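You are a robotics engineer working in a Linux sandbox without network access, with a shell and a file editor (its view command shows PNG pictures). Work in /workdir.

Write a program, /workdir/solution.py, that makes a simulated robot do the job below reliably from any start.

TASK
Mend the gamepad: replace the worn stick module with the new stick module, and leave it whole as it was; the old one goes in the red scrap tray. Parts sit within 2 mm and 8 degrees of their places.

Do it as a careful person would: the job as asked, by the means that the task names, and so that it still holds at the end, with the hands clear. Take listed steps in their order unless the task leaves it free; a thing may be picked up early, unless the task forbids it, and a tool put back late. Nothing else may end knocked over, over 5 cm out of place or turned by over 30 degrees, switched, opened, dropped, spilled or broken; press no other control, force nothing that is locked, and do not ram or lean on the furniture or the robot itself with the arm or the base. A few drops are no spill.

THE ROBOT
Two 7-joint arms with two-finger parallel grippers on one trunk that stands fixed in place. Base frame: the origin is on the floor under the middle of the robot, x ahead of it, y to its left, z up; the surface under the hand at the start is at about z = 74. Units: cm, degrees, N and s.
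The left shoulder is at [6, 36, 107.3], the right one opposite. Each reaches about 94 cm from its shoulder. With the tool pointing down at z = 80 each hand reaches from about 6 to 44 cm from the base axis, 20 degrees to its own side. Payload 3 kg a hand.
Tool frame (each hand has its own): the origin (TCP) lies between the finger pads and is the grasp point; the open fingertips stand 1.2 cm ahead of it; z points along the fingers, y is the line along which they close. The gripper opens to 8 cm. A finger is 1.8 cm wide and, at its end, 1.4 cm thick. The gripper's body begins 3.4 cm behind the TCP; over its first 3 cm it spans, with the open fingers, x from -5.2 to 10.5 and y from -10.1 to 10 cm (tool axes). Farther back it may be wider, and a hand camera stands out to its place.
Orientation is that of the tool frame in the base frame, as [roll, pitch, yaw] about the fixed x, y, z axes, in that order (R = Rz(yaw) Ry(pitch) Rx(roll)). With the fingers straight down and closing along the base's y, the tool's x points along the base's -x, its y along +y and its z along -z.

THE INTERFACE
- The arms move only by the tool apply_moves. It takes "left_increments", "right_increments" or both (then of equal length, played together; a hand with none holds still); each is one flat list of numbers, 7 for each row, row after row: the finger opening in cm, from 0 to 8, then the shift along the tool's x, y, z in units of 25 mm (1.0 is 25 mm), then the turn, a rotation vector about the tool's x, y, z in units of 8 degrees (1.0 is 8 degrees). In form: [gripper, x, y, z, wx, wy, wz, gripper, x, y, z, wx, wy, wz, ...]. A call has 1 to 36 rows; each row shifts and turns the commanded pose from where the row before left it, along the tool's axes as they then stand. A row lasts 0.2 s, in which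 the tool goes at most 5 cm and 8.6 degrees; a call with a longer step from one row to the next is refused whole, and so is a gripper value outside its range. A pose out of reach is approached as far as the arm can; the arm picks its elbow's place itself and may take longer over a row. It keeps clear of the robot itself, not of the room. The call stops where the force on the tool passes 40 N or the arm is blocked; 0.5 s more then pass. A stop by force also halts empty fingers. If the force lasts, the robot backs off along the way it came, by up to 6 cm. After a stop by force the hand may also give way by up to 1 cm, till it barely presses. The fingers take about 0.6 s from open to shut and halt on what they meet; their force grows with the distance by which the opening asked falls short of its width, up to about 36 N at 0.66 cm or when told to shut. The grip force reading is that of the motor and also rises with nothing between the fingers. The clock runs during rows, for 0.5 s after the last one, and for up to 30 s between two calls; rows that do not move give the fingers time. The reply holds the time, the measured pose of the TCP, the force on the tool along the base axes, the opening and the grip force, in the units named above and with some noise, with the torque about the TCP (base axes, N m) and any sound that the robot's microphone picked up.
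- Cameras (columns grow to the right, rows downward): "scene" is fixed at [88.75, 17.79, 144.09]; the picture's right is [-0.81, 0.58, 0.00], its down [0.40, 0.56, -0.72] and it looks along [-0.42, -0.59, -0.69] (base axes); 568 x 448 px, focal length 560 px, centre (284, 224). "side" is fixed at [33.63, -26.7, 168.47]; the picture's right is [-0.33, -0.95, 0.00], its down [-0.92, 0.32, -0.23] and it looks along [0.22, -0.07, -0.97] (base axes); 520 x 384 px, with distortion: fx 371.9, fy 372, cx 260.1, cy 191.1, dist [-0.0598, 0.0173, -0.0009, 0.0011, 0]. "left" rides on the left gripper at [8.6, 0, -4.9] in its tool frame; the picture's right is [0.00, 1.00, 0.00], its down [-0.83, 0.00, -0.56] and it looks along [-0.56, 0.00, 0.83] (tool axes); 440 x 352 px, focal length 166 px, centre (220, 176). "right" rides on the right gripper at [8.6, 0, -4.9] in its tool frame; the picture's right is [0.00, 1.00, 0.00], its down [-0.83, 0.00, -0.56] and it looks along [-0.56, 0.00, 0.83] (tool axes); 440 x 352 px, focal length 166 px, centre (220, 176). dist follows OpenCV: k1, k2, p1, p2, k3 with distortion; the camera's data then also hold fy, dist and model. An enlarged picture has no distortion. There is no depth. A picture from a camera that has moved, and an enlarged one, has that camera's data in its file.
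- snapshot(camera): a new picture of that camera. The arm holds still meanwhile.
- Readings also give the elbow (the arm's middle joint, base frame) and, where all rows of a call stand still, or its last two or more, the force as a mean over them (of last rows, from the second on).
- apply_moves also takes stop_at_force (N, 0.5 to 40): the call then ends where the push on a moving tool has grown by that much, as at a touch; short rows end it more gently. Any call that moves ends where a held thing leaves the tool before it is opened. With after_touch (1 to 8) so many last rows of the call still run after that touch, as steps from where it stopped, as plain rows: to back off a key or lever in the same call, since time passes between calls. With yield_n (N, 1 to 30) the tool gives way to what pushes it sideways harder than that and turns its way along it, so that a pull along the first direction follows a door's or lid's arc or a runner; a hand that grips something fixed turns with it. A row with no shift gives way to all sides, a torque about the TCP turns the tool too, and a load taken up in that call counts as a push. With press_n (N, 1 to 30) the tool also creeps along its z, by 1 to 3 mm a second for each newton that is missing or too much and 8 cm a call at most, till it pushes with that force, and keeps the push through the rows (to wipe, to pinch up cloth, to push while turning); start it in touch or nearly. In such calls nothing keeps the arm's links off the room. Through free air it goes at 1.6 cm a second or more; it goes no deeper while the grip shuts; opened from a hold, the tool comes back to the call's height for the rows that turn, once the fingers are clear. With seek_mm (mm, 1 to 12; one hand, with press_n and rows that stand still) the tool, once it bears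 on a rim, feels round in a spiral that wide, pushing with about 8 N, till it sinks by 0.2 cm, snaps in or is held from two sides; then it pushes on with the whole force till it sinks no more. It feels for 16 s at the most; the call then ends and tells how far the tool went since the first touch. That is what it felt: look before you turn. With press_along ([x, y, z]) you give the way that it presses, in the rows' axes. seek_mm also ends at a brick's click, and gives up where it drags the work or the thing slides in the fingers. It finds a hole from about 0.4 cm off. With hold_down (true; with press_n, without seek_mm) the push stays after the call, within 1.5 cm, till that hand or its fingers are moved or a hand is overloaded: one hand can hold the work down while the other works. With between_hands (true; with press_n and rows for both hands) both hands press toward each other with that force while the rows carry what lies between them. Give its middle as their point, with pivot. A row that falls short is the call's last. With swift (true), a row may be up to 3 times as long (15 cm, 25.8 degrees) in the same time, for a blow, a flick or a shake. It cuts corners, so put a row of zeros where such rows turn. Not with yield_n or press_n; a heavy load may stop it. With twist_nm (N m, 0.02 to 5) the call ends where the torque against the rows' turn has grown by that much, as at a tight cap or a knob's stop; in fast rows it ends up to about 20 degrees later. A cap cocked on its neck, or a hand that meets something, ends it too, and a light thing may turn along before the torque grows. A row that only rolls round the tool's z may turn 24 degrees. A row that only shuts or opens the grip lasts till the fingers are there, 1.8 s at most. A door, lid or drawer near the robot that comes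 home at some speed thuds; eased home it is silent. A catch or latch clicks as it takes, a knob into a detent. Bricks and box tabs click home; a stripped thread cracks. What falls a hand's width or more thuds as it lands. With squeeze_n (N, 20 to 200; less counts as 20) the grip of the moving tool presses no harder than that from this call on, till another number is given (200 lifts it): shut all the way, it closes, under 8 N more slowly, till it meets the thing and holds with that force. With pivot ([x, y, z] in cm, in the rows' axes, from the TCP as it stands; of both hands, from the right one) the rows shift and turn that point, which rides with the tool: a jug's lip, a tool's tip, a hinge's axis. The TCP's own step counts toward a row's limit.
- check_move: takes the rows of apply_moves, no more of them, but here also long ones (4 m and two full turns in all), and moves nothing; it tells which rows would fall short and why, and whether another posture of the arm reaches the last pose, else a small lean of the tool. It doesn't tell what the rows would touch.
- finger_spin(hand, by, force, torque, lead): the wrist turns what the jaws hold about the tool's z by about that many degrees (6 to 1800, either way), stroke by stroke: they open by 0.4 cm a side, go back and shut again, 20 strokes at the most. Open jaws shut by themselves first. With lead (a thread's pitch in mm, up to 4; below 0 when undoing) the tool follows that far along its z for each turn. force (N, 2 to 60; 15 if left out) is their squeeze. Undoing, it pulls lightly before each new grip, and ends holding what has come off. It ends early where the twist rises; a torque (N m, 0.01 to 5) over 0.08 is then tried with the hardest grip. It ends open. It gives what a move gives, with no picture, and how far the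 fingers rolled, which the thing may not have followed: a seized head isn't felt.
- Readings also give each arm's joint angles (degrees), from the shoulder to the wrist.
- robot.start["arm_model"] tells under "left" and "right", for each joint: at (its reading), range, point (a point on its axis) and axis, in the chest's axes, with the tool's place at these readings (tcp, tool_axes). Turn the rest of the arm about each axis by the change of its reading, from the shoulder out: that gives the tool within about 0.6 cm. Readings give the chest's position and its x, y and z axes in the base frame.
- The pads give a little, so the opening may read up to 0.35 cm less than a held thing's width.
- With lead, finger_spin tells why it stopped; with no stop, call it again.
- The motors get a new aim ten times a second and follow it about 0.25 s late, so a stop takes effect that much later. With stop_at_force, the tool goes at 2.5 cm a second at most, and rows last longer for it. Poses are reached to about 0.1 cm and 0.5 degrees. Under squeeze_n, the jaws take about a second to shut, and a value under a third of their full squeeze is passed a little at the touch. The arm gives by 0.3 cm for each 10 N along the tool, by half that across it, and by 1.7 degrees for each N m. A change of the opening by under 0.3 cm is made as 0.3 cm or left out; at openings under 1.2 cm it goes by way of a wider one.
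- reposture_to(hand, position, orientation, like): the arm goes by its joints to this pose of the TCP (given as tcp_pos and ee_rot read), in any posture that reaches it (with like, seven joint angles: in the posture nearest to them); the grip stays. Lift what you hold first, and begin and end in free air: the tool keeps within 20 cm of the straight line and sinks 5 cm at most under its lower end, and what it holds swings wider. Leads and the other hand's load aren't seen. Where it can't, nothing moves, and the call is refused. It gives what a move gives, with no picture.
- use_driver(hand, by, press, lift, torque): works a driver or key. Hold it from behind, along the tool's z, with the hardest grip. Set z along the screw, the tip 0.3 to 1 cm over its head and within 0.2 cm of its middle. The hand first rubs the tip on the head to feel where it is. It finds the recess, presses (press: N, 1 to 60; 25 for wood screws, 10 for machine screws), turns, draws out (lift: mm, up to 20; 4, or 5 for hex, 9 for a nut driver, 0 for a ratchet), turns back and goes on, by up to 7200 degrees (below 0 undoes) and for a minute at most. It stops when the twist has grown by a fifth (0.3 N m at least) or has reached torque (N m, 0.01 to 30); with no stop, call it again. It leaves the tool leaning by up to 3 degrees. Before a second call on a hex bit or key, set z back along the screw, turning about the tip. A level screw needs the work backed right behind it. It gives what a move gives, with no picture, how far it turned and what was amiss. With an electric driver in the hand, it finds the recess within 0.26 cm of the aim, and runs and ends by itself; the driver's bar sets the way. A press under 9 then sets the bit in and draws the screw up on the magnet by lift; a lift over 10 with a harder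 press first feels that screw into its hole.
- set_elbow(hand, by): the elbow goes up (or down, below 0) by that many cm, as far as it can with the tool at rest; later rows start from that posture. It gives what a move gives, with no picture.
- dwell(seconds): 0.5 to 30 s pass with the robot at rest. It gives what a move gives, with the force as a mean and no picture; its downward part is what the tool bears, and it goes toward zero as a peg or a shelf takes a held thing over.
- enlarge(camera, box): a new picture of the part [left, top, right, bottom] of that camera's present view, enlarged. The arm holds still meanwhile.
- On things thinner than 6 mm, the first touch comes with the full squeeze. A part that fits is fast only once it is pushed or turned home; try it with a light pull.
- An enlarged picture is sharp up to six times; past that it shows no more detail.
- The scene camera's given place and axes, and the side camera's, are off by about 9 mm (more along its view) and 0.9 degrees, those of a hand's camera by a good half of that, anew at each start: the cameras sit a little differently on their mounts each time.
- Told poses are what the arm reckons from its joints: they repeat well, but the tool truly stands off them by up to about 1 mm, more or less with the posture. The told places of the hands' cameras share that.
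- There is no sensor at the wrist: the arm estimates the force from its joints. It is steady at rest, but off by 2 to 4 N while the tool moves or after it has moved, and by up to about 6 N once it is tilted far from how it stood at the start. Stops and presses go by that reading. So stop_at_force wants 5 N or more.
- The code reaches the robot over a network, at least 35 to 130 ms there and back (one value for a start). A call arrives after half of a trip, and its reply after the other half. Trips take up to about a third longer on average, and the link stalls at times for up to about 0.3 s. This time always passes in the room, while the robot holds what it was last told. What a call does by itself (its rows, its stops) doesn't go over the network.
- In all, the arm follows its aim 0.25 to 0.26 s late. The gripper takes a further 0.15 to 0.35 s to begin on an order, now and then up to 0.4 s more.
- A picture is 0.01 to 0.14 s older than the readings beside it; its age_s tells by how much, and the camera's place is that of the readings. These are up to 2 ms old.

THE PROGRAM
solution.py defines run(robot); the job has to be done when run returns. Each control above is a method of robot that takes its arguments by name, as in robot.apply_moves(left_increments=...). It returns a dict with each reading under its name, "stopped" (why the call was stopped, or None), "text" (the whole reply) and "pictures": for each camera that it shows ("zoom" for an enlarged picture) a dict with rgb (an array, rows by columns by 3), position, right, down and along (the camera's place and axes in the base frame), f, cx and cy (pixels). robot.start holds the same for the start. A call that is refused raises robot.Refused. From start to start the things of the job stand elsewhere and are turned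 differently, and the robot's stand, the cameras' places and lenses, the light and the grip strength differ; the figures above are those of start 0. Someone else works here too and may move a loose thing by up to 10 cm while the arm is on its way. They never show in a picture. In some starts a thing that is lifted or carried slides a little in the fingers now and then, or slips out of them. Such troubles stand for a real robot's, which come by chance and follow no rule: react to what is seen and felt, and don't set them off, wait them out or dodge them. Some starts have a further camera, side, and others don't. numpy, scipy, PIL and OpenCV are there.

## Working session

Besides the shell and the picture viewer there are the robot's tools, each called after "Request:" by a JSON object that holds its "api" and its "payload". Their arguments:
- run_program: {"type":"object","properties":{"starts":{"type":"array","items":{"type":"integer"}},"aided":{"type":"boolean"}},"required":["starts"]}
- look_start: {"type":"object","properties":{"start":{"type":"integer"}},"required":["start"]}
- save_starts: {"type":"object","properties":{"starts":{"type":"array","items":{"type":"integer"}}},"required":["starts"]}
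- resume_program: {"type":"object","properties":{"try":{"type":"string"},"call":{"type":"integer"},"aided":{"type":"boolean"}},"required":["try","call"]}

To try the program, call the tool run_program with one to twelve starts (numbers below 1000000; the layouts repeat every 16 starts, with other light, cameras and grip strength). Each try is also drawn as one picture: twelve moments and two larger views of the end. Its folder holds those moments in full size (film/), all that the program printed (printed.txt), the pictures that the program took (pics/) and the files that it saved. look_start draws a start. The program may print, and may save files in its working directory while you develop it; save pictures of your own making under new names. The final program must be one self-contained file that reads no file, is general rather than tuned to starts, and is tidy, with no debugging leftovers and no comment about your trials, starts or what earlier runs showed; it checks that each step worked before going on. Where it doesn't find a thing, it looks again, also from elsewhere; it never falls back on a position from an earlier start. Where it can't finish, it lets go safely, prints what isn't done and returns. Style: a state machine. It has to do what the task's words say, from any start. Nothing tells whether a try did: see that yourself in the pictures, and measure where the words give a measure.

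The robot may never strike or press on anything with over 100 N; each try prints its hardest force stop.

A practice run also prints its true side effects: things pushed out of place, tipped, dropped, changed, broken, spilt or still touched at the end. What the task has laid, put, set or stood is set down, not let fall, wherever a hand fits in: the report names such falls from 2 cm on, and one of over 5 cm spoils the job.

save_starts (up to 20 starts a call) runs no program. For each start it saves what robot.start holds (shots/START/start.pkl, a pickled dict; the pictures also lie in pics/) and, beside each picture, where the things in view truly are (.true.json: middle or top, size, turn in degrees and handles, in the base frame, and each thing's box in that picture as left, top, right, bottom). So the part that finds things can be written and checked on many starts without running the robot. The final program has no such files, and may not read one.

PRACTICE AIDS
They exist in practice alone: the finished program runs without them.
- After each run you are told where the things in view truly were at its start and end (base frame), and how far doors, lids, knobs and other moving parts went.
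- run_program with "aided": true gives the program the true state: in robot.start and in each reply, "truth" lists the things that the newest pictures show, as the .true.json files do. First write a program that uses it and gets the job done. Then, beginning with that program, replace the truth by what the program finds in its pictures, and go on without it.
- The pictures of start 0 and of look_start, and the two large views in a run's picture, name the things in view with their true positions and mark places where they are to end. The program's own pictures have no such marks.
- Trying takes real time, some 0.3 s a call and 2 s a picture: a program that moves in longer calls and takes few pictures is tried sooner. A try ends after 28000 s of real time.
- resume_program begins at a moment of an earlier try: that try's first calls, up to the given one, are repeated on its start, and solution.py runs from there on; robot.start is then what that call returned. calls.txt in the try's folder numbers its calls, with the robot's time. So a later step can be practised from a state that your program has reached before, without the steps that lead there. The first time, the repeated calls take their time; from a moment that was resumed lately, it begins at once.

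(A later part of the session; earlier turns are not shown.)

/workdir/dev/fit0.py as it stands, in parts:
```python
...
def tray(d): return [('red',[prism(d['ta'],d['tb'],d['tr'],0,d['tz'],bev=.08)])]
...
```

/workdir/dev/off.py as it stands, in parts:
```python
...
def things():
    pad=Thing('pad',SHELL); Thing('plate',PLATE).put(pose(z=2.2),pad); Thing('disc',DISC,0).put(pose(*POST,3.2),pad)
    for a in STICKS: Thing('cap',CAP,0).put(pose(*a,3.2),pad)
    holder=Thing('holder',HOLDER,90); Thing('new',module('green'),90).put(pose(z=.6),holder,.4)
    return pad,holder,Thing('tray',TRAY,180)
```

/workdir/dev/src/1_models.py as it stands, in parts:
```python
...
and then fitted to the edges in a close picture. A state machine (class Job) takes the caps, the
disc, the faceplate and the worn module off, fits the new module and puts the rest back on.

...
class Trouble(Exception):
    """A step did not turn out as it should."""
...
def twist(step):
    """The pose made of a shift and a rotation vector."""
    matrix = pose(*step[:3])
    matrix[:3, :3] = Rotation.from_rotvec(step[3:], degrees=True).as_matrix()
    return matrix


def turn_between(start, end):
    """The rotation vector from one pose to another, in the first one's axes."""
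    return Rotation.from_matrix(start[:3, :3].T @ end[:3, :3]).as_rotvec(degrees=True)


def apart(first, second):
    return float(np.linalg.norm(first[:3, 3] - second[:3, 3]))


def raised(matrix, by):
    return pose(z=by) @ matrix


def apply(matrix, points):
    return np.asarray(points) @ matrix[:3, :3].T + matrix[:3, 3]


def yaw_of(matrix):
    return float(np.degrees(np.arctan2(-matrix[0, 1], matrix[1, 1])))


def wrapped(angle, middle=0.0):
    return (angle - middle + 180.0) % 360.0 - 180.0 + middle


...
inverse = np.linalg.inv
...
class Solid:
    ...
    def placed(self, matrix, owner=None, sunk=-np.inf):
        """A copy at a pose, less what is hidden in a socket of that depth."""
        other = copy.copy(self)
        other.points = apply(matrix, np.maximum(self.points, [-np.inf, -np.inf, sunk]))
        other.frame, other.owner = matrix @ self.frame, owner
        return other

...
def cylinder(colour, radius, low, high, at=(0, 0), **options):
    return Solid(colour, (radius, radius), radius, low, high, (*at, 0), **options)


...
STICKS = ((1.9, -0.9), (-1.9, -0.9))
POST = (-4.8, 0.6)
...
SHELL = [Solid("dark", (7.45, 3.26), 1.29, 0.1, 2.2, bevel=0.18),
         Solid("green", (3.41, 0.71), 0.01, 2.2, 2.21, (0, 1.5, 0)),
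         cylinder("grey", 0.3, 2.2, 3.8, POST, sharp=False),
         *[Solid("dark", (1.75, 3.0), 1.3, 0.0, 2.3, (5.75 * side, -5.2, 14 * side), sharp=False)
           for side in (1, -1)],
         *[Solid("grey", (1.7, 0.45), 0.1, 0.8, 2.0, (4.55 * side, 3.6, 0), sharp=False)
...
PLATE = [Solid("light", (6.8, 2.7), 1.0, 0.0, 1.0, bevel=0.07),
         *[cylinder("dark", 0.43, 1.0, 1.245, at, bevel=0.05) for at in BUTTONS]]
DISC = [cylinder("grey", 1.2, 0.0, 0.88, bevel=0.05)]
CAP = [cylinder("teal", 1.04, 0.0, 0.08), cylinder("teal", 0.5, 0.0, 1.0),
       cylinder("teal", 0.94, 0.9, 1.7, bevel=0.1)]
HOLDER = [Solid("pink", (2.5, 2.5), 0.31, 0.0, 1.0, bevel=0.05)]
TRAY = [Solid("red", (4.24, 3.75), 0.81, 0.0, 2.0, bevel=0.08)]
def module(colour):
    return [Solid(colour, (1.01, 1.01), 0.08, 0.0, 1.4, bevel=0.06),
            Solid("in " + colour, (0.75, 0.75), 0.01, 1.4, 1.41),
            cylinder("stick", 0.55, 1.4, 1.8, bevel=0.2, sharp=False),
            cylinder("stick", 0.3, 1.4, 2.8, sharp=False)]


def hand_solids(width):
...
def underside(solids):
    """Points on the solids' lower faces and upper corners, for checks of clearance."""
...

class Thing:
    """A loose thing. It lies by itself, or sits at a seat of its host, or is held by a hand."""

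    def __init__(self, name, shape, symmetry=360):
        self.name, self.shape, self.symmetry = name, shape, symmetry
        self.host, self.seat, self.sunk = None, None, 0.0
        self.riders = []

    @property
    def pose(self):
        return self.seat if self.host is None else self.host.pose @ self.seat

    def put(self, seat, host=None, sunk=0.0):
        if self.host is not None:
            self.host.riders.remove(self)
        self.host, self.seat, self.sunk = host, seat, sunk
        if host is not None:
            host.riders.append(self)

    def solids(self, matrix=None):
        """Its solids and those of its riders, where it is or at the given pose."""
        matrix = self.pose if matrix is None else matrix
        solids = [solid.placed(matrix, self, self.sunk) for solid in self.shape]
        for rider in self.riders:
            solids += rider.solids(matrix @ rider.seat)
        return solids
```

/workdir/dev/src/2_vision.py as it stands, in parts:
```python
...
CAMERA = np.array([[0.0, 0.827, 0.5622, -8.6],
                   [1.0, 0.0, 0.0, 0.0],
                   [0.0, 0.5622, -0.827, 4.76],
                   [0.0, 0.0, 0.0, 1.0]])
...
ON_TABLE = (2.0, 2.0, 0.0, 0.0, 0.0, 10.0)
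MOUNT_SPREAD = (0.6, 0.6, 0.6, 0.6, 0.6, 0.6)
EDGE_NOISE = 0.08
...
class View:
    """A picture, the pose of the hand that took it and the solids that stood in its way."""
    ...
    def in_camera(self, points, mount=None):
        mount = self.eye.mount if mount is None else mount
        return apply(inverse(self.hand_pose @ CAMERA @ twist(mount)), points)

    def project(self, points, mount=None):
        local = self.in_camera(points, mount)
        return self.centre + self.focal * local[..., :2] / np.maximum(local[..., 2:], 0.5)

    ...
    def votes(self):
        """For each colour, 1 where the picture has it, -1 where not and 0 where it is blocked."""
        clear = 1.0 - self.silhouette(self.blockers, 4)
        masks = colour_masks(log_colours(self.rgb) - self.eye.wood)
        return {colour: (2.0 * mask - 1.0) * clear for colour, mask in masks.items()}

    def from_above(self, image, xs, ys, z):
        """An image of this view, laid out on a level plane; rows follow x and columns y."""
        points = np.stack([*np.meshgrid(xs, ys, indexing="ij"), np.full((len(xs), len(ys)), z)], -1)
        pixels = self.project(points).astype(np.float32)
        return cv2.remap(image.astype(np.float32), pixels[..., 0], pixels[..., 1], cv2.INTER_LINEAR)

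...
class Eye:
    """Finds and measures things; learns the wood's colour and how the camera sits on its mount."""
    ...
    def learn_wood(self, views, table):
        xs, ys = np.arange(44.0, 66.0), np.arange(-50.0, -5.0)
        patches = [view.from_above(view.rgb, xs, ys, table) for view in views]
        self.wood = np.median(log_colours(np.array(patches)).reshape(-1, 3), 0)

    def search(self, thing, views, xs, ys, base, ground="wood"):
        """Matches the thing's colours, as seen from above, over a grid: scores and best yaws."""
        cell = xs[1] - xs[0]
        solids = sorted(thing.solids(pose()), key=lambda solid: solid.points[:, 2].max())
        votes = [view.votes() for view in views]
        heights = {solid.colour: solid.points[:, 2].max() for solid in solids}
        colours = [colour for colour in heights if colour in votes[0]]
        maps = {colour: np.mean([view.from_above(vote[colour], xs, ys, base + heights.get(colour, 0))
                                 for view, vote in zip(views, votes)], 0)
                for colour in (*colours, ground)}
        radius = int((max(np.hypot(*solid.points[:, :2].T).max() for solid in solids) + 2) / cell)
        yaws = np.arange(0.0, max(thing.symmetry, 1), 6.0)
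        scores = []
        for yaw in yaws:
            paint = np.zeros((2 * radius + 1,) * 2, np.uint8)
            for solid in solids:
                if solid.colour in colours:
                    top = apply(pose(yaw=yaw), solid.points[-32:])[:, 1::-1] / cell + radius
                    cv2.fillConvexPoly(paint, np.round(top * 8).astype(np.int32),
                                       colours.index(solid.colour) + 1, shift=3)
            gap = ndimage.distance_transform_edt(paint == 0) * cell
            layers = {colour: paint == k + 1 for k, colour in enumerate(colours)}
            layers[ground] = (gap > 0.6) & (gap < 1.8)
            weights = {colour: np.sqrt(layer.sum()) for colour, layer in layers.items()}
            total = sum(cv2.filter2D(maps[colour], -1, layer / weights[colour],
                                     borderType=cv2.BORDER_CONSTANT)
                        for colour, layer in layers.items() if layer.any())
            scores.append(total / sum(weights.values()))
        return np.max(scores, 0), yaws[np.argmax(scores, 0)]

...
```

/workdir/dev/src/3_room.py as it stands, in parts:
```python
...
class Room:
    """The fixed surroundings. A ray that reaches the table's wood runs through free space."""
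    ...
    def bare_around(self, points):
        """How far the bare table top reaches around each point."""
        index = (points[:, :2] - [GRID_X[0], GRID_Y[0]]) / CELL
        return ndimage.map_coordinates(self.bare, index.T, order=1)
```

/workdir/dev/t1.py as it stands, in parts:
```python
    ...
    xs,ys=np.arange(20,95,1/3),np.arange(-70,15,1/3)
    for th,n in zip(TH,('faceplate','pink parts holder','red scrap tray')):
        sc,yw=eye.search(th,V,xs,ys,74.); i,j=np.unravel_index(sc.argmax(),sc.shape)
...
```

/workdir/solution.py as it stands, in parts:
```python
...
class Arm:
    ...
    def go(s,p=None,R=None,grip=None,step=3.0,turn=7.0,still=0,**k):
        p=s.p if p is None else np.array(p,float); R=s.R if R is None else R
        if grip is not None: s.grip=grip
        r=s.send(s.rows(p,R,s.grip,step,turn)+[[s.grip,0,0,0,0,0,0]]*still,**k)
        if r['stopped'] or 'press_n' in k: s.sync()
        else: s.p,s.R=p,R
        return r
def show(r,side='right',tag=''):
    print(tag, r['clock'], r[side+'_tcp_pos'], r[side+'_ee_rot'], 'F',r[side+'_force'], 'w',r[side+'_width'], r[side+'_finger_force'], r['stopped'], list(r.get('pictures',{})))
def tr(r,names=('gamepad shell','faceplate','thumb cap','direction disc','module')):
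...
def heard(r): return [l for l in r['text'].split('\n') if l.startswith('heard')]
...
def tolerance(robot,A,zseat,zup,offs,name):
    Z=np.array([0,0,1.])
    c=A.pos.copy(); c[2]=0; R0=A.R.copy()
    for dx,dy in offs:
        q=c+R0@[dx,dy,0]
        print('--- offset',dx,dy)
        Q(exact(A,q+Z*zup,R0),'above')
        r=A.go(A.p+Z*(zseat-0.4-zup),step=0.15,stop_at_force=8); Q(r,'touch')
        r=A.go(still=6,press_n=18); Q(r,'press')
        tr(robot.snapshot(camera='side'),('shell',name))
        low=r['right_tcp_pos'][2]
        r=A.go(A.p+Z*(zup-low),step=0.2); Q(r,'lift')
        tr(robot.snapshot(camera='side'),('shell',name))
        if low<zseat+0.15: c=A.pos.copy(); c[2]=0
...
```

```bash
cd /workdir; python - <<'E'
p='dev/src/2_vision.py'; s=open(p).read()
s=s.replace("MOUNT_SPREAD = (0.6, 0.6, 0.6, 0.6, 0.6, 0.6)","MOUNT_SPREAD = (0.5, 0.5, 1.0, 0.6, 0.6, 0.6)")
s=s.replace('''        maps = {colour: np.mean([view.from_above(vote[colour], xs, ys, base + heights.get(colour, 0))
                                 for view, vote in zip(views, votes)], 0)
                for colour in (*colours, ground)}
''','''        maps = {}
        for colour in (*colours, ground):
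            plans = [view.from_above(vote[colour], xs, ys, base + heights.get(colour, 0.0))
                     for view, vote in zip(views, votes)]
            maps[colour] = np.sum(plans, 0) / np.maximum(np.count_nonzero(plans, 0), 1)
''')
open(p,'w').write(s)
p='dev/src/1_models.py'; s=open(p).read()
s=s[:s.index('class Thing')]+'''class Grasp:
    """A hand's pose on a thing, and the width that the fingers close on."""

    def __init__(self, at, width):
        self.at, self.width = at, width
        self.opening = min(width + 1.7, 8.0)


class Thing:
    """A loose thing. It lies by itself, or sits at a seat of its host, or is held by a hand."""

    def __init__(self, name, shape, symmetry, grasps=()):
        self.name, self.shape, self.symmetry, self.grasps = name, shape, symmetry, grasps
        self.host, self.seat, self.sunk = None, None, 0.0
        self.riders = []

    @property
    def pose(self):
        return self.seat if self.host is None else self.host.pose @ self.seat

    @property
    def carrier(self):
        """The thing that it sits on, or else itself."""
        return self.host if isinstance(self.host, Thing) else self

    def put(self, seat, host=None, sunk=0.0):
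        if self.host is not None:
            self.host.riders.remove(self)
        self.host, self.seat, self.sunk = host, seat, sunk
        if host is not None:
            host.riders.append(self)

    def solids(self, matrix=None):
        """Its solids and those of its riders, where it is or at the given pose."""
        matrix = self.pose if matrix is None else matrix
        solids = [solid.placed(matrix, self, self.sunk) for solid in self.shape]
        for rider in self.riders:
            solids += rider.solids(matrix @ rider.seat)
        return solids


class Part(Thing):
    """A thing that snaps onto the pad. Its first grasp is the one that it is fitted with."""

    def __init__(self, name, shape, symmetry, grasps, home, entry, socket=0.0):
        super().__init__(name, shape, symmetry, grasps)
        self.home, self.entry, self.socket = home, entry, socket


def grasps_around(height, width, turns, leans=(0, 20), along=0.0):
    return [Grasp(pose(along, 0, height + 0.012 * lean, 180 + turn, lean), width)
            for lean in leans for turn in turns]


ANY_TURN = (0, 30, -30, 60, -60, 90, -90, 120, -120, 150, -150, 180)


def make_pad():
    handles = [Grasp(pose(6.05 * side, -5.6, 1.8, turn + 14 * side), 3.4)
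               for turn in (90, -90) for side in (-1, 1)]
    return Thing("gamepad", SHELL, 360, grasps_around(2.2, 6.45, (0, 180), (0,)) + handles)


def make_cap(name, stick):
    return Part(name, CAP, 0, grasps_around(1.8, 1.78, ANY_TURN), pose(*stick, 3.2), 1.0)


def make_disc():
    return Part("direction disc", DISC, 0, grasps_around(1.38, 2.3, ANY_TURN), pose(*POST, 3.2), 0.6)


def make_plate():
    grasps = [grasp for along in (0.5, -3.0, 3.0)
              for grasp in grasps_around(1.4, 5.35, (0, 180), along=along)]
    return Part("faceplate", PLATE, 360, grasps, pose(z=2.2), 2.0)


def make_module(name, stick):
    grasps = grasps_around(2.15, 1.9, (0, 90, -90, 180)) + grasps_around(3.2, 0.55, ANY_TURN, (0,))
    return Part(name, module("green"), 90, grasps, pose(*stick, 1.4), 0.8, socket=0.8)
'''
open(p,'w').write(s)
E
cat > dev/src/4_hands.py <<'E'


# ------------------------------------------------------------------------------------------ hands

TO_TOOL = np.array([-1.0, 1.0, -1.0])
FINGERTIP = 1.2
GUARD = 7.0
SQUEEZE = 36.0


class Link:
    """Calls the robot, and keeps its newest readings and the sounds that it heard."""

    def __init__(self, robot):
        self.robot, self.readings, self.sounds = robot, dict(robot.start), ""

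    def call(self, control, **arguments):
        try:
            reply = getattr(self.robot, control)(**arguments)
        except self.robot.Refused as refusal:
            raise Trouble(f"{control} was refused: {refusal}") from None
        self.readings.update(reply)
        self.sounds += " ".join(line for line in reply["text"].split("\n") if line.startswith("heard"))
        return reply


class Hand:
    def __init__(self, link, side, middle_yaw):
        self.link, self.side, self.middle_yaw = link, side, middle_yaw
        self.shoulder = np.array([6.0, 36.0 if side == "left" else -36.0, 107.3])
        self.opening = self.width
        self.riders = []

    def reading(self, name):
        return self.link.readings[f"{self.side}_{name}"]

    @property
    def pose(self):
        matrix = pose(*self.reading("tcp_pos"))
        turn = Rotation.from_euler("xyz", self.reading("ee_rot"), degrees=True)
        matrix[:3, :3] = turn.as_matrix() * TO_TOOL
        return matrix

    @property
    def width(self):
        return self.reading("width")

    @property
    def load(self):
        return self.riders[0] if self.riders else None

    def solids(self):
        return [solid.placed(self.pose) for solid in hand_solids(self.width)]

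    def cloud(self):
        """Points of the hand and of its load, in the hand's frame."""
        load = self.load.solids(self.load.seat) if self.load else []
        return underside(hand_solids(self.width) + load)

    def yaw(self, matrix):
        """A pose's yaw within the one full turn that this hand keeps to."""
        return wrapped(yaw_of(matrix), self.middle_yaw)

    def reaches(self, matrix, spare=0.0):
        ahead, aside, up = apply(matrix, [0.0, 0.0, 20.7]) - self.shoulder
        stretch = np.hypot(np.hypot(ahead, aside) - 8.8, up)
        roll = self.yaw(matrix) - np.degrees(np.arctan2(aside, ahead))
        return 24.0 + spare < stretch < 69.5 - spare and -100.0 < roll < 185.0

    def path(self, start, end, step, turn=7.5):
        """Evenly spaced poses from start to end."""
        ends = np.array([[*matrix[:3, 3], self.yaw(matrix),
                          *turn_between(pose(yaw=yaw_of(matrix)), matrix)] for matrix in (start, end)])
        change = ends[1] - ends[0]
        turning = abs(change[3]) + np.linalg.norm(change[4:])
        count = int(max(apart(start, end) / step, turning / turn)) + 1
        return [pose(*at[:4]) @ twist([0, 0, 0, *at[4:]]) for at in np.linspace(*ends, count + 1)]

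    def rows(self, poses):
        return [[self.opening, *(apply(inverse(start), end[:3, 3]) * TO_TOOL / 2.5),
                 *(turn_between(start, end) * TO_TOOL / 8.0)] for start, end in zip(poses, poses[1:])]

    def play(self, rows, **options):
        """Runs the rows; returns why they were stopped, if they were."""
        for first in range(0, len(rows), 36):
            numbers = [float(number) for row in rows[first:first + 36] for number in row]
            reply = self.link.call("apply_moves", **{f"{self.side}_increments": numbers}, **options)
            if reply["stopped"]:
                return reply["stopped"]
        return None

    def stay(self, count, **options):
        return self.play([[self.opening, 0, 0, 0, 0, 0, 0]] * count, **options)

    def slide(self, goal, step, **options):
        return self.play(self.rows(self.path(self.pose, goal, step)), **options)

    def move(self, goal, step=3.5, **options):
        """A straight move that has to arrive."""
        for _ in range(3):
            stopped = self.slide(goal, step, **options)
            if stopped:
                raise Trouble(f"the {self.side} hand was stopped: {stopped}")
            if apart(self.pose, goal) < 0.3 and np.linalg.norm(turn_between(self.pose, goal)) < 1.5:
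                return
        raise Trouble(f"the {self.side} hand fell short")

    def settle(self, goal):
        """Corrects the pose until the readings agree closely with the goal."""
        for _ in range(5):
            miss = np.linalg.norm((self.pose - goal)[:2, 3])
            if miss < 0.025 and np.linalg.norm(turn_between(self.pose, goal)) < 0.25:
                return
            self.play(self.rows([self.pose, raised(goal, 0.35), goal]))

    def touch(self, goal):
        """Creeps toward the goal; tells whether something stopped it."""
        return bool(self.slide(goal, 0.15, stop_at_force=GUARD))

    def press(self, force, count, **options):
        """Pushes straight down."""
        down = -self.pose[2, :3] * TO_TOOL
        return self.stay(count, press_n=force, press_along=down.tolist(), **options)

    def set_opening(self, opening):
        if abs(opening - self.opening) > 0.05:
            self.opening = opening
            self.stay(7, squeeze_n=SQUEEZE)
E
cat > dev/src/5_bench.py <<'E'


# ------------------------------------------------------------------------------------------ bench

HOVER = 3.5
HIGH = 34.0
PICTURE = np.array([440.0, 352.0])
IN_HAND = (0.15, 0.05, 0.15, 1.0, 3.0, 1.0)


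def camera_at(x, y, z, yaw, lean):
    """The pose of the hand that puts its camera at this point."""
    return pose(x, y, z, yaw, lean) @ pose(*-CAMERA[:3, 3])


class Bench:
    """What is known of the table and the things on it, and the skills that work on them."""

    def __init__(self, robot):
        self.link = Link(robot)
        self.left, self.right = Hand(self.link, "left", -20.0), Hand(self.link, "right", 45.0)
        self.eye, self.room, self.table = Eye(), None, 74.0
        self.things, self.grasp = [], None
        self.lens = robot.start["pictures"]["right"]

    def lying(self, besides=()):
        """The things that lie on the table by themselves."""
        return [thing for thing in self.things
                if thing.host is None and thing.seat is not None and thing not in besides]

    # Looking

    def view(self, picture):
        blockers = self.right.solids()
        blockers = blockers[:1] + blockers[-4:]
        if apart(self.left.pose, self.right.pose) < 25.0:
            blockers += self.left.solids()
        return View(self.eye, picture, self.right.pose, blockers)

    def wide_view(self):
        return self.view(self.link.call("snapshot", camera="right")["pictures"]["right"])

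    def close_view(self, solids, margin):
        """An enlarged picture of the solids and a margin around them."""
        points = np.vstack([solid.points for solid in solids])
        whole = self.view(self.lens)
        pixels = whole.project(points)
        border = margin * whole.focal / whole.in_camera(points.mean(0))[2]
        low, high = np.clip([pixels.min(0) - border, pixels.max(0) + border], 0.0, PICTURE)
        size = PICTURE * np.clip(((high - low) / PICTURE).max(), 1 / 6, 0.99)
        corner = np.clip((low + high - size) / 2, 0.0, PICTURE - size)
        box = [*corner.tolist(), *(corner + size).tolist()]
        return self.view(self.link.call("enlarge", camera="right", box=box)["pictures"]["zoom"])

    def in_the_way(self, thing):
        others = self.lying([thing]) + [load for load in self.right.riders if load is not thing]
        return [solid for other in others for solid in other.solids()]

    def measure(self, thing, view, reach=0.7):
        """Fits the thing to the view and, if it shows there, keeps its pose."""
        found, support = self.eye.fit(thing, [view], reach=reach, others=self.in_the_way(thing))
        if support and support.get(thing, 1.0) > 0.55 and np.mean(list(support.values())) > 0.55:
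            thing.put(found)
            return support
        return {}

    def search_near(self, thing, view, radius):
        """Matches the thing's colours around its last place, then fits it."""
        before = thing.pose
        extent = max(np.hypot(*solid.points[:, :2].T).max() for solid in thing.solids(pose()))
        cell = 0.2 if extent > 3.0 else 0.1
        span = np.arange(-radius - extent - 2.0, radius + extent + 2.0, cell)
        xs, ys = before[0, 3] + span, before[1, 3] + span
        scores, yaws = self.eye.search(thing, [view], xs, ys, self.table)
        scores[np.hypot(span[:, None], span) > radius] = -1.0
        self.propose(thing, scores, yaws, xs, ys)
        support = self.measure(thing, view)
        if not support:
            thing.put(before)
        return support

    def propose(self, thing, scores, yaws, xs, ys):
        """Puts the thing at the best score, turned as little as its symmetry allows."""
        row, column = np.unravel_index(np.argmax(scores), scores.shape)
        yaw = -90.0 if thing.seat is None else yaw_of(thing.pose)
        if thing.symmetry:
            yaw += (yaws[row, column] - yaw + thing.symmetry / 2) % thing.symmetry - thing.symmetry / 2
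        thing.put(pose(xs[row], ys[column], self.table, yaw))

    def look(self, thing):
        """Measures a thing that lies near the hand; gives the view and the support of its parts."""
        view = self.close_view(thing.solids(), 1.2)
        support = self.measure(thing, view) or self.search_near(thing, view, 2.5)
        if not support:
            raise Trouble(f"the {thing.name} is not where it was")
        return view, support

    def find(self, thing, view):
        """Looks for the thing all over a wide view, and checks what it finds by enlarging it."""
        xs, ys = np.arange(self.room.edge - 3.0, 96.0, 1 / 3), np.arange(self.room.wall, 15.0, 1 / 3)
        scores, yaws = self.eye.search(thing, [view], xs, ys, self.table)
        before = thing.pose
        distance = np.hypot(xs[:, None] - before[0, 3], ys - before[1, 3])
        if scores[distance < 0.7].max(initial=0.0) > max(0.3, scores[distance < 3.0].max(initial=0.0) - 0.03):
            return True
        for other in self.lying([thing]):
            if other.shape is thing.shape:
                scores[np.hypot(xs[:, None] - other.pose[0, 3], ys - other.pose[1, 3]) < 1.5] = -1.0
        scores -= 0.005 * distance
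        for _ in range(3):
            self.propose(thing, scores, yaws, xs, ys)
            x, y = thing.pose[:2, 3]
            if self.search_near(thing, self.close_view(thing.solids(), 2.0), 2.0):
                return True
            thing.put(before)
            scores[np.hypot(xs[:, None] - x, ys - y) < 3.0] = -1.0
        return False

    def look_over(self):
        """Looks from above, and from other sides if need be, until every thing is accounted for."""
        missing = self.lying()
        x, y, z = self.room.edge + 26.0, self.room.wall + 30.0, self.table + 42.0
        for vantage in ((x, y + 5.0, z, 90, -25), (x + 6.0, y, z, 0, -25), (x - 4.0, y + 12.0, z, 30, -20)):
            self.right.set_opening(8.0)
            self.travel(self.right, camera_at(*vantage))
            view = self.wide_view()
            missing = [thing for thing in missing if not self.find(thing, view)]
            if not missing:
                return
        raise Trouble(f"the {missing[0].name} is nowhere to be seen")

    def check_load(self):
        """Measures how the load sits in the fingers."""
        hand, load = self.right, self.right.load
        if abs(hand.width - self.grasp.width) > 0.35:
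            raise Trouble(f"the {load.name} is no longer in the fingers")
        view = self.close_view(load.solids(), 0.8)
        found, support = self.eye.fit(load, [view], IN_HAND, hand.pose, reach=0.5)
        if support.get(load, 0.0) < 0.5:
            raise Trouble(f"the {load.name} has shifted in the fingers")
        load.put(inverse(hand.pose) @ found, hand)

    # Moving

    def clearance(self, cloud, poses, besides=()):
        """How near the cloud comes, at these poses, to the room and to the loose things."""
        points = np.vstack([apply(matrix, cloud) for matrix in poses])
        low = points[points[:, 2] < self.table + 8.0]
        gaps = [solid.distance(low).min(initial=9.0)
                for thing in self.lying(besides) for solid in thing.solids()]
        return np.array([self.room.clearance(points).min(), min(gaps, default=9.0)])

    def travel(self, hand, goal):
        """Goes up as far as the way demands, across, and down to the goal."""
        start, cloud = hand.pose, hand.cloud()
        wanted = np.array([1.5, 0.6 if hand.load else 1.0])
        lowest = max(start[2, 3], goal[2, 3])
        routes = []
        for lift in (0.0, 0.5, 1.0, 2.0, 3.0, 4.5, 7.0, 12.0, 20.0, 30.0):
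            top = min(lowest + lift, max(lowest, self.table + HIGH))
            first, last = raised(start, top - start[2, 3]), raised(goal, top - goal[2, 3])
            wanted[0] = min(1.5, self.clearance(cloud, [first, last])[0] - 0.2)
            middle = np.array([self.room.edge + 22.0, self.room.wall + 27.0, top])
            for stops in ((), (last[:3, 3],), (first[:3, 3],), (middle,)):
                turns = [np.c_[matrix[:, :3], [*stop, 1.0]] for stop in stops for matrix in (first, last)]
                corners = [first, *turns, last]
                poses = [matrix for leg in zip(corners, corners[1:]) for matrix in hand.path(*leg, 1.0, 5.0)]
                spare = (self.clearance(cloud, poses) - wanted).min()
                routes.append((spare, corners))
                if spare >= 0.0:
                    break
            if spare >= 0.0:
                break
        spare, corners = max(routes, key=lambda route: route[0])
        options = {} if spare >= 0.0 else {"stop_at_force": GUARD}
        for corner in [*corners, goal]:
            if apart(hand.pose, corner) > 0.25 or np.linalg.norm(turn_between(hand.pose, corner)) > 1.0:
                hand.move(corner, 2.0 if hand.load else 3.5, **options)

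    def spare_room(self, thing, grasp, place):
        """The clearance that is left over when the right hand has the thing, at that place."""
        at = place @ grasp.at
        if not self.right.reaches(at):
            return -9.0
        cloud = underside(hand_solids(grasp.opening))
        return (self.clearance(cloud, [at, raised(at, HOVER)], [thing.carrier]) - [1.0, 0.4]).min()

    def best_grasp(self, thing, places):
        """The first grasp with room to spare at all the places, or else the roomiest one."""
        spares = []
        for grasp in thing.grasps:
            spares.append(min(self.spare_room(thing, grasp, place) for place in places))
            if spares[-1] > 0.0:
                break
        if max(spares) < -1.0:
            raise Trouble(f"the hand has no room at the {thing.name}")
        return thing.grasps[int(np.argmax(spares))]

    def spots(self, thing, yaws, margin, gap):
        """Places on bare wood for the thing, a gap away from the others; the nearest come first."""
        outline = np.vstack([solid.points[:32:2] for solid in thing.solids(pose())])
        grid = np.array(list(itertools.product(GRID_X[::3], GRID_Y[::3], [self.table + 0.5])))
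        grid = grid[self.room.bare_around(grid) > margin]
        others = [solid for other in self.lying([thing]) for solid in other.shape_at_rest()]
        found = []
        for yaw in yaws:
            points = (grid[:, None] + apply(pose(yaw=yaw), outline) * [1, 1, 0]).reshape(-1, 3)
            spare = self.room.bare_around(points) - margin
            for solid in others:
                spare = np.minimum(spare, solid.distance(points) - gap)
            found += [pose(x, y, self.table, yaw)
                      for x, y, _ in grid[spare.reshape(len(grid), -1).min(1) > 0.0]]
        now = thing.pose
        return sorted(found, key=lambda spot: apart(spot, now) + 0.08 * abs(wrapped(yaw_of(spot) - yaw_of(now))))

    # Handling

    def approach(self, thing, grasp):
        """Brings the open hand over the thing and measures it from there."""
        self.right.set_opening(grasp.opening)
        self.travel(self.right, raised(thing.pose @ grasp.at, HOVER))
        return self.look(thing.carrier)

    def grip(self, thing, grasp):
        hand, at = self.right, thing.pose @ grasp.at
        hand.move(raised(at, HOVER - 0.7), 1.0)
        hand.settle(raised(at, HOVER - 0.7))
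        hand.move(at, 0.4, stop_at_force=GUARD)
        hand.set_opening(0.0)
        if abs(hand.width - grasp.width) > 0.3:
            raise Trouble(f"the fingers did not close on the {thing.name}")
        self.grasp = grasp

    def take(self, thing):
        thing.put(inverse(self.right.pose) @ thing.pose, self.right)

    def let_go(self):
        hand = self.right
        hand.set_opening(self.grasp.opening - 0.3)
        hand.move(raised(hand.pose, HOVER), 1.0)

    def set_down(self, place):
        """Carries the load to the place, lowers it until it stands and lets go."""
        hand, load = self.right, self.right.load
        at = place @ inverse(load.seat)
        self.travel(hand, raised(at, max(0.8, hand.pose[2, 3] - at[2, 3])))
        hand.move(raised(at, 0.7), 0.4, stop_at_force=GUARD)
        hand.touch(raised(at, -0.1))
        rest = load.pose
        load.put(pose(*rest[:2, 3], place[2, 3], yaw_of(rest)))
        self.let_go()
E
python - <<'E'
p='/workdir/dev/src/5_bench.py'; s=open(p).read()
s=s.replace("others = [solid for other in self.lying([thing]) for solid in other.shape_at_rest()]","others = [solid.placed(other.pose) for other in self.lying([thing])\n                  for solid in other.shape if solid.low < 1.0]")
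s=s.replace("outline = np.vstack([solid.points[:32:2] for solid in thing.solids(pose())])","outline = np.vstack([solid.points[:32:2] for solid in thing.shape if solid.low < 1.0])")
open(p,'w').write(s)
E
cat > dev/src/6_job.py <<'E'


# -------------------------------------------------------------------------------------------- job

SURVEY = ((34.0, -34.0, 116.0, 0, -15), (60.0, -36.0, 114.0, 0, -25), (52.0, -10.0, 114.0, -20, -25))
LEFT_REST = pose(30.0, 30.0, 108.0, -60.0)
HOLD_FORCE = 15.0
MOST_TROUBLES = 25


def hold_pose(pad):
    """Where the left hand's shut fingers rest on the pad's left handle."""
    turn = np.clip(-68.0 - yaw_of(pad), 25.0, 50.0)
    return pad @ pose(-6.0, -5.6, 3.6, turn) @ pose(0.4, lean=20.0)


class Job(Bench):
    """The state machine. Each state returns the next one; a Trouble leads to recover."""

    def __init__(self, robot):
        super().__init__(robot)
        self.pad = make_pad()
        self.holder, self.tray = Thing("holder", HOLDER, 90), Thing("scrap tray", TRAY, 180)
        self.caps = [make_cap("right cap", STICKS[0]), make_cap("left cap", STICKS[1])]
        self.covers = [*self.caps, make_disc(), make_plate()]
        self.modules = [make_module("old module", stick) for stick in STICKS]
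        self.new, self.worn = make_module("new module", STICKS[0]), None
        for part in self.covers + self.modules:
            part.put(part.home, self.pad, part.socket)
        self.new.put(pose(z=0.6), self.holder, 0.4)
        self.things = [self.pad, self.holder, self.tray, self.new, *self.covers, *self.modules]
        self.survey_views, self.pad_views = [], []
        self.pad_origin, self.part = None, None
        self.calibrated_near = False

    def run(self):
        state, troubles = self.clear_hands, 0
        while state is not None:
            try:
                state = state()
            except Trouble as trouble:
                troubles += 1
                print(f"{state.__name__}: {trouble}")
                if state == self.give_up:
                    break
                state = self.recover if troubles < MOST_TROUBLES else self.give_up
        for item in self.undone():
            print("not done:", item)

    def undone(self):
        items = [] if self.worn and self.worn.host is self.tray else ["the worn module is not in the tray"]
        return items + [f"the {part.name} is not on the pad"
                        for part in (self.new, *self.covers) if part.host is not self.pad]

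    # Getting to know the place

    def clear_hands(self):
        x, y, _ = self.left.pose[:3, 3]
        self.left.move(pose(min(x, 45.0), y + 3.0, 110.0))
        self.left.move(LEFT_REST)
        self.left.set_opening(0.0)
        self.right.move(pose(38.0, -33.0, 107.0))
        self.right.set_opening(8.0)
        return self.survey

    def survey(self):
        self.survey_views = []
        for vantage in SURVEY:
            self.right.move(camera_at(*vantage))
            self.survey_views.append(self.wide_view())
        self.map_table()
        return self.feel_table

    def map_table(self):
        self.eye.learn_wood(self.survey_views, self.table)
        xs, ys = np.arange(20.0, 95.0, 1 / 3), np.arange(-70.0, 15.0, 1 / 3)
        for thing in (self.pad, self.holder, self.tray):
            scores, yaws = self.eye.search(thing, self.survey_views, xs, ys, self.table)
            if scores.max() < 0.15:
                raise Trouble(f"the {thing.name} does not show")
            self.propose(thing, scores, yaws, xs, ys)
        self.room = Room(self.survey_views, self.lying(), self.table)

    def feel_table(self):
        hand, probe = self.right, Thing("probe", DISC, 0)
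        probe.put(pose(self.room.edge + 18.0, self.room.wall + 26.0, self.table))
        tip = Grasp(pose(z=FINGERTIP), 0.0)
        spot = next((spot for spot in self.spots(probe, (0,), 4.0, 4.0)
                     if self.spare_room(probe, tip, spot) > 0.5), None)
        if spot is None:
            raise Trouble("there is no bare spot on the table")
        hand.set_opening(0.0)
        self.travel(hand, raised(spot, FINGERTIP + 3.0))
        if not hand.touch(raised(spot, FINGERTIP - 3.0)):
            raise Trouble("the table was not felt")
        hand.press(5.0, 4)
        self.table = hand.pose[2, 3] - FINGERTIP
        hand.move(raised(hand.pose, 4.0))
        self.map_table()
        return self.calibrate

    def calibrate(self):
        """Finds the camera's place on its mount from views of the pad, first far and then near."""
        hand, views = self.right, []
        hand.set_opening(8.0)
        cloud = hand.cloud()
        for height, yaw in ((30.0, 0), (30.0, 70), (24.0, 140), (15.0, 110), (12.0, 70), (15.0, 10)):
            above = [pose(*self.pad.pose[:2, 3], self.table + height + lift, yaw) @ pose(ahead)
                     for lift in (0.0, 5.0, 10.0) for ahead in (4.0, 0.0, 8.0, -4.0)]
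            vantage = next((at for at in above if hand.reaches(at, 1.0)
                            and self.clearance(cloud, [at])[0] > 3.0), None)
            if vantage is None:
                continue
            self.travel(hand, vantage)
            views.append(self.close_view(self.pad.solids(), 2.5 if len(views) < 2 else 1.2))
            self.pad.put(self.eye.fit(self.pad, views, reach=1.2, calibrate=True)[0])
        if len(views) < 4 or not all(self.eye.fit(self.pad, [view], (0, 0, 0, 0, 0, 0.01), reach=0.1)[1]
                                     .get(self.covers[-1], 0.0) > 0.8 for view in views):
            self.eye.mount = np.zeros(6)
            raise Trouble("the views of the pad do not agree")
        self.pad_origin = self.pad.pose
        self.map_table()
        self.pad.put(self.pad_origin)
        return self.choose

    # Deciding

    def choose(self):
        self.look_over()
        pad = self.pad
        if self.worn is None or self.worn.host is pad:
            self.part = next((part for part in self.covers if part.host is pad), self.worn)
            if self.part is None:
                return self.tell_worn
            return self.take_off if self.workable(pad.pose, 0.0) else self.move_pad
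        if self.worn.host is not self.tray:
            self.part = self.worn
            return self.take_up
        self.part = next((part for part in (self.new, *self.covers[::-1]) if part.host is not pad), None)
        if self.part is not None:
            return self.take_up if self.workable(pad.pose, 0.0, held=False) else self.move_pad
        if apart(pad.pose, self.pad_origin) > 2.0 or abs(turn_between(pad.pose, self.pad_origin)[2]) > 10.0:
            return self.return_pad
        return self.inspect

    def workable(self, place, spare, held=True):
        """Whether the right hand gets at every part, and the left one at the handle, in this place."""
        if held:
            hold = hold_pose(place)
            gaps = self.clearance(underside(hand_solids(0.0)), [hold], [self.pad]) - [1.0, 0.4]
            if not (-128.0 < yaw_of(place) < -82.0 and place[0, 3] > 40.0 + spare
                    and self.left.reaches(hold, 2.0 + spare) and gaps.min() > spare / 2):
                return False
        return all(self.spare_room(self.pad, part.grasps[0], place @ part.home) > spare / 2
                   for part in self.covers)

    # Moving the pad

    def move_pad(self):
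        yaw = np.clip(yaw_of(self.pad.pose), -120.0, -92.0)
        for spare, gap in ((2.0, 3.5), (1.0, 1.5)):
            for place in self.spots(self.pad, {yaw, -92.0, -106.0, -120.0}, 1.5, gap):
                if self.workable(place, spare):
                    self.carry_pad(place)
                    return self.choose
        raise Trouble("there is no place where both hands get at the pad")

    def return_pad(self):
        self.carry_pad(self.pad_origin)
        return self.choose

    def carry_pad(self, place):
        grasp = self.best_grasp(self.pad, [self.pad.pose, place])
        self.approach(self.pad, grasp)
        self.grip(self.pad, grasp)
        self.take(self.pad)
        self.right.move(raised(self.right.pose, 0.8), 0.3)
        self.set_down(place)
        self.look(self.pad)

    # Taking apart

    def tell_worn(self):
        """The worn module is the one that is not green like the new one."""
        view, _ = self.approach(self.pad, self.pad.grasps[0])
        green, rim = view.votes()["green"], cylinder("green", 0.9, 1.4, 1.4).points[:32]
        rim[:, :2] *= 0.88 / np.abs(rim[:, :2]).max(1, keepdims=True)
        shares = [ndimage.map_coordinates(green, view.project(apply(part.pose, rim)).T[::-1], order=1).mean()
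                  for part in self.modules]
        if np.ptp(shares) < 0.5:
            raise Trouble("the two modules look alike")
        self.worn = self.modules[int(np.argmin(shares))]
        self.worn.name, self.worn.shape = "worn module", module("brown")
        self.new.home = self.worn.home
        return self.choose

    def hold_pad(self):
        hand, hold = self.left, hold_pose(self.pad.pose)
        self.travel(hand, raised(hold @ pose(-4.0), 7.0))
        hand.move(raised(hold, 1.2), 1.0, stop_at_force=GUARD)
        if not hand.touch(raised(hold, -1.0)):
            raise Trouble("the left hand found no handle")
        hand.press(HOLD_FORCE, 6, hold_down=True)

    def release_pad(self):
        hand = self.left
        if apart(hand.pose, LEFT_REST) > 3.0:
            hand.move(raised(hand.pose, 1.5), 0.4)
            hand.move(raised(hand.pose @ pose(-4.0), 6.0))
            self.travel(hand, LEFT_REST)

    def take_off(self):
        hand, part = self.right, self.part
        grasp = part.grasps[0]
        hand.set_opening(grasp.opening)
        self.travel(hand, raised(self.pad.pose @ self.caps[0].home @ grasp.at, HOVER + 1.0))
        self.look(self.pad)
        self.hold_pad()
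        self.approach(part, grasp)
        self.grip(part, grasp)
        gripped, self.link.sounds = hand.pose, ""
        hand.slide(raised(gripped, part.entry + 1.0), 0.15)
        if "pop" not in self.link.sounds:
            hand.touch(gripped)
            raise Trouble(f"the {part.name} did not come off")
        part.put(inverse(gripped) @ part.pose, hand)
        self.release_pad()
        return self.scrap if part is self.worn else self.park

    def park(self):
        """Sets the load down on a free spot from which it can be taken for fitting."""
        load = self.right.load
        self.check_load()
        yaws = [wrapped(yaw_of(self.pad.pose) + turn) for turn in (0, -45, -90, 45)]
        for margin, gap in ((3.5, 3.5), (1.5, 2.6)):
            for spot in self.spots(load, yaws, margin, gap):
                if all(self.spare_room(load, grasp, spot) > 0.3 and self.right.reaches(spot @ grasp.at, 3.0)
                       for grasp in (self.grasp, load.grasps[0])):
                    self.set_down(spot)
                    self.look(load)
                    return self.choose
        raise Trouble(f"there is no free spot for the {load.name}")

    def scrap(self):
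        hand, worn = self.right, self.worn

        def inside(turn):
            return pose(*self.tray.pose[:2, 3], self.table + 0.4, yaw_of(worn.pose) + turn)

        turn = max(ANY_TURN, key=lambda turn: min(
            self.clearance(hand.cloud(), [raised(inside(turn) @ inverse(worn.seat), 2.0)])[0], 2.5)
            - abs(turn) / 360 + 9 * hand.reaches(inside(turn) @ inverse(worn.seat)))
        self.travel(hand, raised(inside(turn) @ inverse(worn.seat), 3.0))
        self.look(self.tray)
        self.check_load()
        self.set_down(inside(0))
        worn.put(inverse(self.tray.pose) @ worn.pose, self.tray)
        return self.choose

    # Putting together

    def take_up(self):
        hand, part = self.right, self.part
        grasp = self.best_grasp(part, [part.pose])
        self.approach(part, grasp)
        self.grip(part, grasp)
        self.take(part)
        hand.move(raised(hand.pose, 1.2), 0.3)
        if part is self.worn:
            return self.scrap
        return self.fit if grasp is part.grasps[0] else self.park

    def fit(self):
        hand, pad, part = self.right, self.pad, self.part

        def seated(rise):
            return raised(pad.pose @ part.home @ inverse(part.seat), rise)

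        above = part.entry + 0.8
        if part.shape is PLATE:
            peeks = [seated(above) @ pose(*offset) for offset in ((8.0, 0.0), (0.0, 7.0), (0.0, -7.0))]
            self.travel(hand, max(peeks, key=lambda peek: min(self.clearance(hand.cloud(), [peek])[0], 1.5)))
        else:
            self.travel(hand, seated(above))
        self.look(pad)
        self.travel(hand, seated(above))
        self.check_load()
        hand.move(seated(part.entry + 0.4), 0.5)
        hand.settle(seated(part.entry + 0.4))
        self.link.sounds = ""
        hand.touch(seated(-0.05))
        if hand.pose[2, 3] > seated(0.35)[2, 3]:
            hand.press(8.0, 3, seek_mm=3.0)
        if hand.pose[2, 3] > seated(0.35)[2, 3]:
            raise Trouble(f"the {part.name} did not find its seat")
        for force in (18.0, 30.0):
            if "snap" not in self.link.sounds:
                hand.press(force, 8)
        if "snap" not in self.link.sounds:
            raise Trouble(f"the {part.name} did not snap in")
        part.put(part.home, pad, part.socket)
        self.let_go()
        self.look(pad)
        return self.choose

    # Ending

    def inspect(self):
        return None

    def recover(self):
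        return None

    def give_up(self):
        return None


def run(robot):
    Job(robot).run()
E
cat > dev/debug.py <<'E'


# ---- debug tail
import time as _t
np.set_printoptions(precision=2,suppress=True,linewidth=220)
_S=dict(n=0,job=None,elbow=99,truth=None,calls=0)
def _p(T): return '(%.2f %.2f %.2f y%.1f t%.1f)'%(*T[:3,3],yaw_of(T),np.degrees(np.arccos(min(1,T[2,2]))))
def _log(*a): print('  ',*a)
_call=Link.call
def _call2(self,control,**k):
    r=_call(self,control,**k); j=_S['job']; _S['calls']+=1
    if r.get('truth'): _S['truth']=r['truth']
    if j and j.room is not None: _S['elbow']=min(_S['elbow'],self.readings['right_elbow'][1]-j.room.wall)
    if control=='apply_moves':
        side='left' if 'left_increments' in k else 'right'
        h=[l for l in r['text'].split('\n') if not l.startswith(('left_','right_','chest','clock'))]
        if VERBOSE>1 or ((h or 'press_n' in k) and VERBOSE):
            _log('#%d'%_S['calls'],side[0],r[side+'_tcp_pos'],r[side+'_ee_rot'],'F',r[side+'_force'],'w',r[side+'_width'],{a:b for a,b in k.items() if a in('press_n','seek_mm')},' | '.join(h)[:230])
    return r
Link.call=_call2
_fit=Eye.fit
def _fit2(self,thing,views,*a,**k):
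    T0=thing.pose; T,sup=_fit(self,thing,views,*a,**k)
    if k.get('reach')==0.1: return T,sup
    _S['n']+=1; v=views[-1]; im=np.clip(v.rgb*1.2,0,255).astype('u1').copy()
    try:
        for p in v.project(v.outline(thing.solids(T),k.get('others',()))[0]): cv2.circle(im,(int(round(p[0])),int(round(p[1]))),0,(0,255,0),-1)
    except Exception as e: pass
    cv2.imwrite('f%03d_%s.jpg'%(_S['n'],thing.name.replace(' ','_')),im[...,::-1])
    d=inverse(T0)@T
    if VERBOSE: _log('f%d'%_S['n'],'HAND' if isinstance(thing.host,Hand) else 'fit',thing.name,_p(T),'d',d[:3,3],turn_between(T0,T).round(1),' '.join('%s %.2f'%(o.name[:5],s) for o,s in sup.items()),self.mount if k.get('calibrate') else '')
    return T,sup
Eye.fit=_fit2
def _wrap(name):
    f=getattr(Job,name)
    def g(self):
        _S['job']=self
        if name!='choose' or VERBOSE: print('>',name,self.part.name if self.part else '','#%d'%_S['calls'],'t%.0f'%self.link.readings['clock'],'elb %.0f'%_S['elbow'])
        return f(self)
    g.__name__=name; setattr(Job,name,g)
for _n in 'survey feel_table calibrate choose move_pad return_pad tell_worn take_off park scrap take_up fit inspect recover give_up'.split(): _wrap(_n)
E
cat > dev/build.sh <<'E'
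#!/bin/bash
# build.sh [verbosity|final]
cd /workdir; cat dev/src/[0-9]*.py > solution.py
if [ "$1" != final ]; then echo "VERBOSE=${1:-1}" >> solution.py; cat dev/debug.py >> solution.py; fi
python -c "import ast;ast.parse(open('solution.py').read())"
E
chmod +x dev/build.sh; dev/build.sh 1
```

```text
(no output)
```

Request:
{"api": "run_program", "payload": {"starts": [0], "aided": true}}

```text
start 0: the program ran to its end; ended at 79 s after 44 calls; force stops 1, the hardest at 40 N; side effects: none; picture: runs/025_start0/film.png
truly, at the start (base frame, cm): gamepad shell middle [48.5, -26.6, 75.9], turned -104.0 degrees; stick module middle [60.9, -18.2, 76.0], turned -112.0 degrees; faceplate middle [50.5, -27.1, 76.8], turned -104.0 degrees; thumb cap middle [50.0, -25.0, 78.1], turned -104.0 degrees; thumb cap middle [49.1, -28.7, 78.1], turned -104.0 degrees; direction disc middle [52.2, -22.6, 77.7], turned -104.0 degrees; red scrap tray top [65.8, -31.8, 74.4], turned 56.0 degrees; blue plug middle [52.4, -2.4, 74.6], turned -90.0 degrees; blue plug middle [52.4, 2.4, 74.6], turned -90.0 degrees; blue lead middle [41.2, 0.0, 74.3]; orange plug middle [52.4, 8.6, 74.5], turned -90.0 degrees; orange lead middle [41.2, 11.0, 74.3]; pink parts holder middle [60.9, -18.2, 74.5], turned -112.0 degrees; orange plug middle [52.4, 13.4, 74.5], turned -90.0 degrees; green plug middle [52.7, 19.6, 74.6], turned -90.0 degrees; green lead middle [41.2, 22.0, 74.3]
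truly, at the end (base frame, cm): gamepad shell middle [48.5, -26.6, 75.9], turned -104.0 degrees; stick module middle [60.9, -18.2, 76.0], turned -112.0 degrees; faceplate middle [50.5, -27.1, 76.8], turned -104.0 degrees; thumb cap middle [50.0, -25.0, 78.1], turned -104.0 degrees; thumb cap middle [49.1, -28.7, 78.1], turned -104.0 degrees; direction disc middle [52.2, -22.6, 77.7], turned -104.0 degrees; red scrap tray top [65.8, -31.8, 74.4], turned 56.0 degrees; pink parts holder middle [60.9, -18.2, 74.5], turned -112.0 degrees; red scrap tray middle [65.8, -31.8, 75.0], turned -124.0 degrees; blue plug middle [52.4, -2.4, 74.6], turned -90.0 degrees; blue lead middle [41.2, 0.0, 74.3]; blue plug middle [52.4, 2.4, 74.6], turned -90.0 degrees; gamepad leaflet middle [84.6, -31.9, 87.3], turned -94.0 degrees; orange plug middle [52.4, 8.6, 74.5], turned -90.0 degrees; orange lead middle [41.2, 11.0, 74.3]; orange plug middle [52.4, 13.4, 74.5], turned -90.0 degrees
out the tool's z of: [120.0, -210.0] | stops so far: 1, the hardest at 40 N
   f6 fit gamepad (50.49 -27.10 74.02 y-103.3 t0.0) d [0.01 0.01 0.  ] [0.  0.  0.1] gamep 0.89 facep 1.00 direc 0.99 right 0.99 left  1.00 [-0.07  0.01  0.4   0.11  0.02 -0.11]
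> choose  #34 t57 elb 21
   #35 r [54.42, -26.37, 108.17] [-179.8, -0.2, -169.8] F [-1.3, -1.2, -3.2] w 8.0 {} right joints allow a turn about the tool's z of: [120.0, -210.0] | stops so far: 1, the hardest at 40 N
   #36 r [54.51, -17.64, 107.98] [179.7, -24.9, -90.1] F [1.9, 0.3, 0.6] w 8.0 {} right joints allow a turn about the tool's z of: [170.0, -150.0] | stops so far: 1, the hardest at 40 N
> take_off right cap #37 t66 elb 21
   #38 r [54.53, -17.64, 108.01] [179.8, -24.9, -89.8] F [1.5, 0.1, 0.8] w 3.45 {} right joints allow a turn about the tool's z of: [170.0, -150.0] | stops so far: 1, the hardest at 40 N
   #39 r [49.22, -28.74, 108.02] [-179.8, 0.0, -103.3] F [-1.3, 0.5, 0.5] w 3.45 {} right joints allow a turn about the tool's z of: [230.0, -150.0] | stops so far: 1, the hardest at 40 N
   #40 r [49.17, -28.75, 83.55] [-179.9, -0.1, -103.2] F [-0.9, 1.3, -0.6] w 3.45 {} right joints allow a turn about the tool's z of: [230.0, -150.0] | stops so far: 1, the hardest at 40 N
   f7 fit gamepad (50.44 -27.09 74.02 y-103.2 t0.0) d [ 0.   -0.05  0.  ] [0.  0.  0.1] gamep 0.57 facep 1.00 direc 1.00 right 1.00 left  0.98 
   #42 l [44.63, -15.16, 108.0] [-179.8, 19.2, 112.6] F [0.7, -0.5, 0.0] w 0.0 {} left hand out of reach, approached as far as the arm can: row 15 (row 15: the arm would meet the other arm; short by 1.8 cm and 1.0 degrees) | left joints allow a turn about the tool's z of: [130.0, 0.0] | stops so far: 1, the har
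   #43 l [44.64, -15.14, 108.01] [-179.8, 19.2, 112.6] F [0.7, -0.6, -0.1] w 0.0 {} left hand out of reach, approached as far as the arm can: row 1 (row 1: the arm would meet the other arm; short by 1.8 cm and 1.0 degrees) | left joints allow a turn about the tool's z of: [130.0, 0.0] | stops so far: 1, the harde
   #44 l [44.64, -15.14, 108.01] [-179.8, 19.2, 112.6] F [0.7, -0.6, -0.1] w 0.0 {} left hand out of reach, approached as far as the arm can: row 1 (row 1: the arm would meet the other arm; short by 1.8 cm and 1.0 degrees) | left joints allow a turn about the tool's z of: [130.0, 0.0] | stops so far: 1, the harde
take_off: the left hand fell short
> recover right cap #44 t79 elb 21
not done: the worn module is not in the tray
not done: the new module is not on the pad
```

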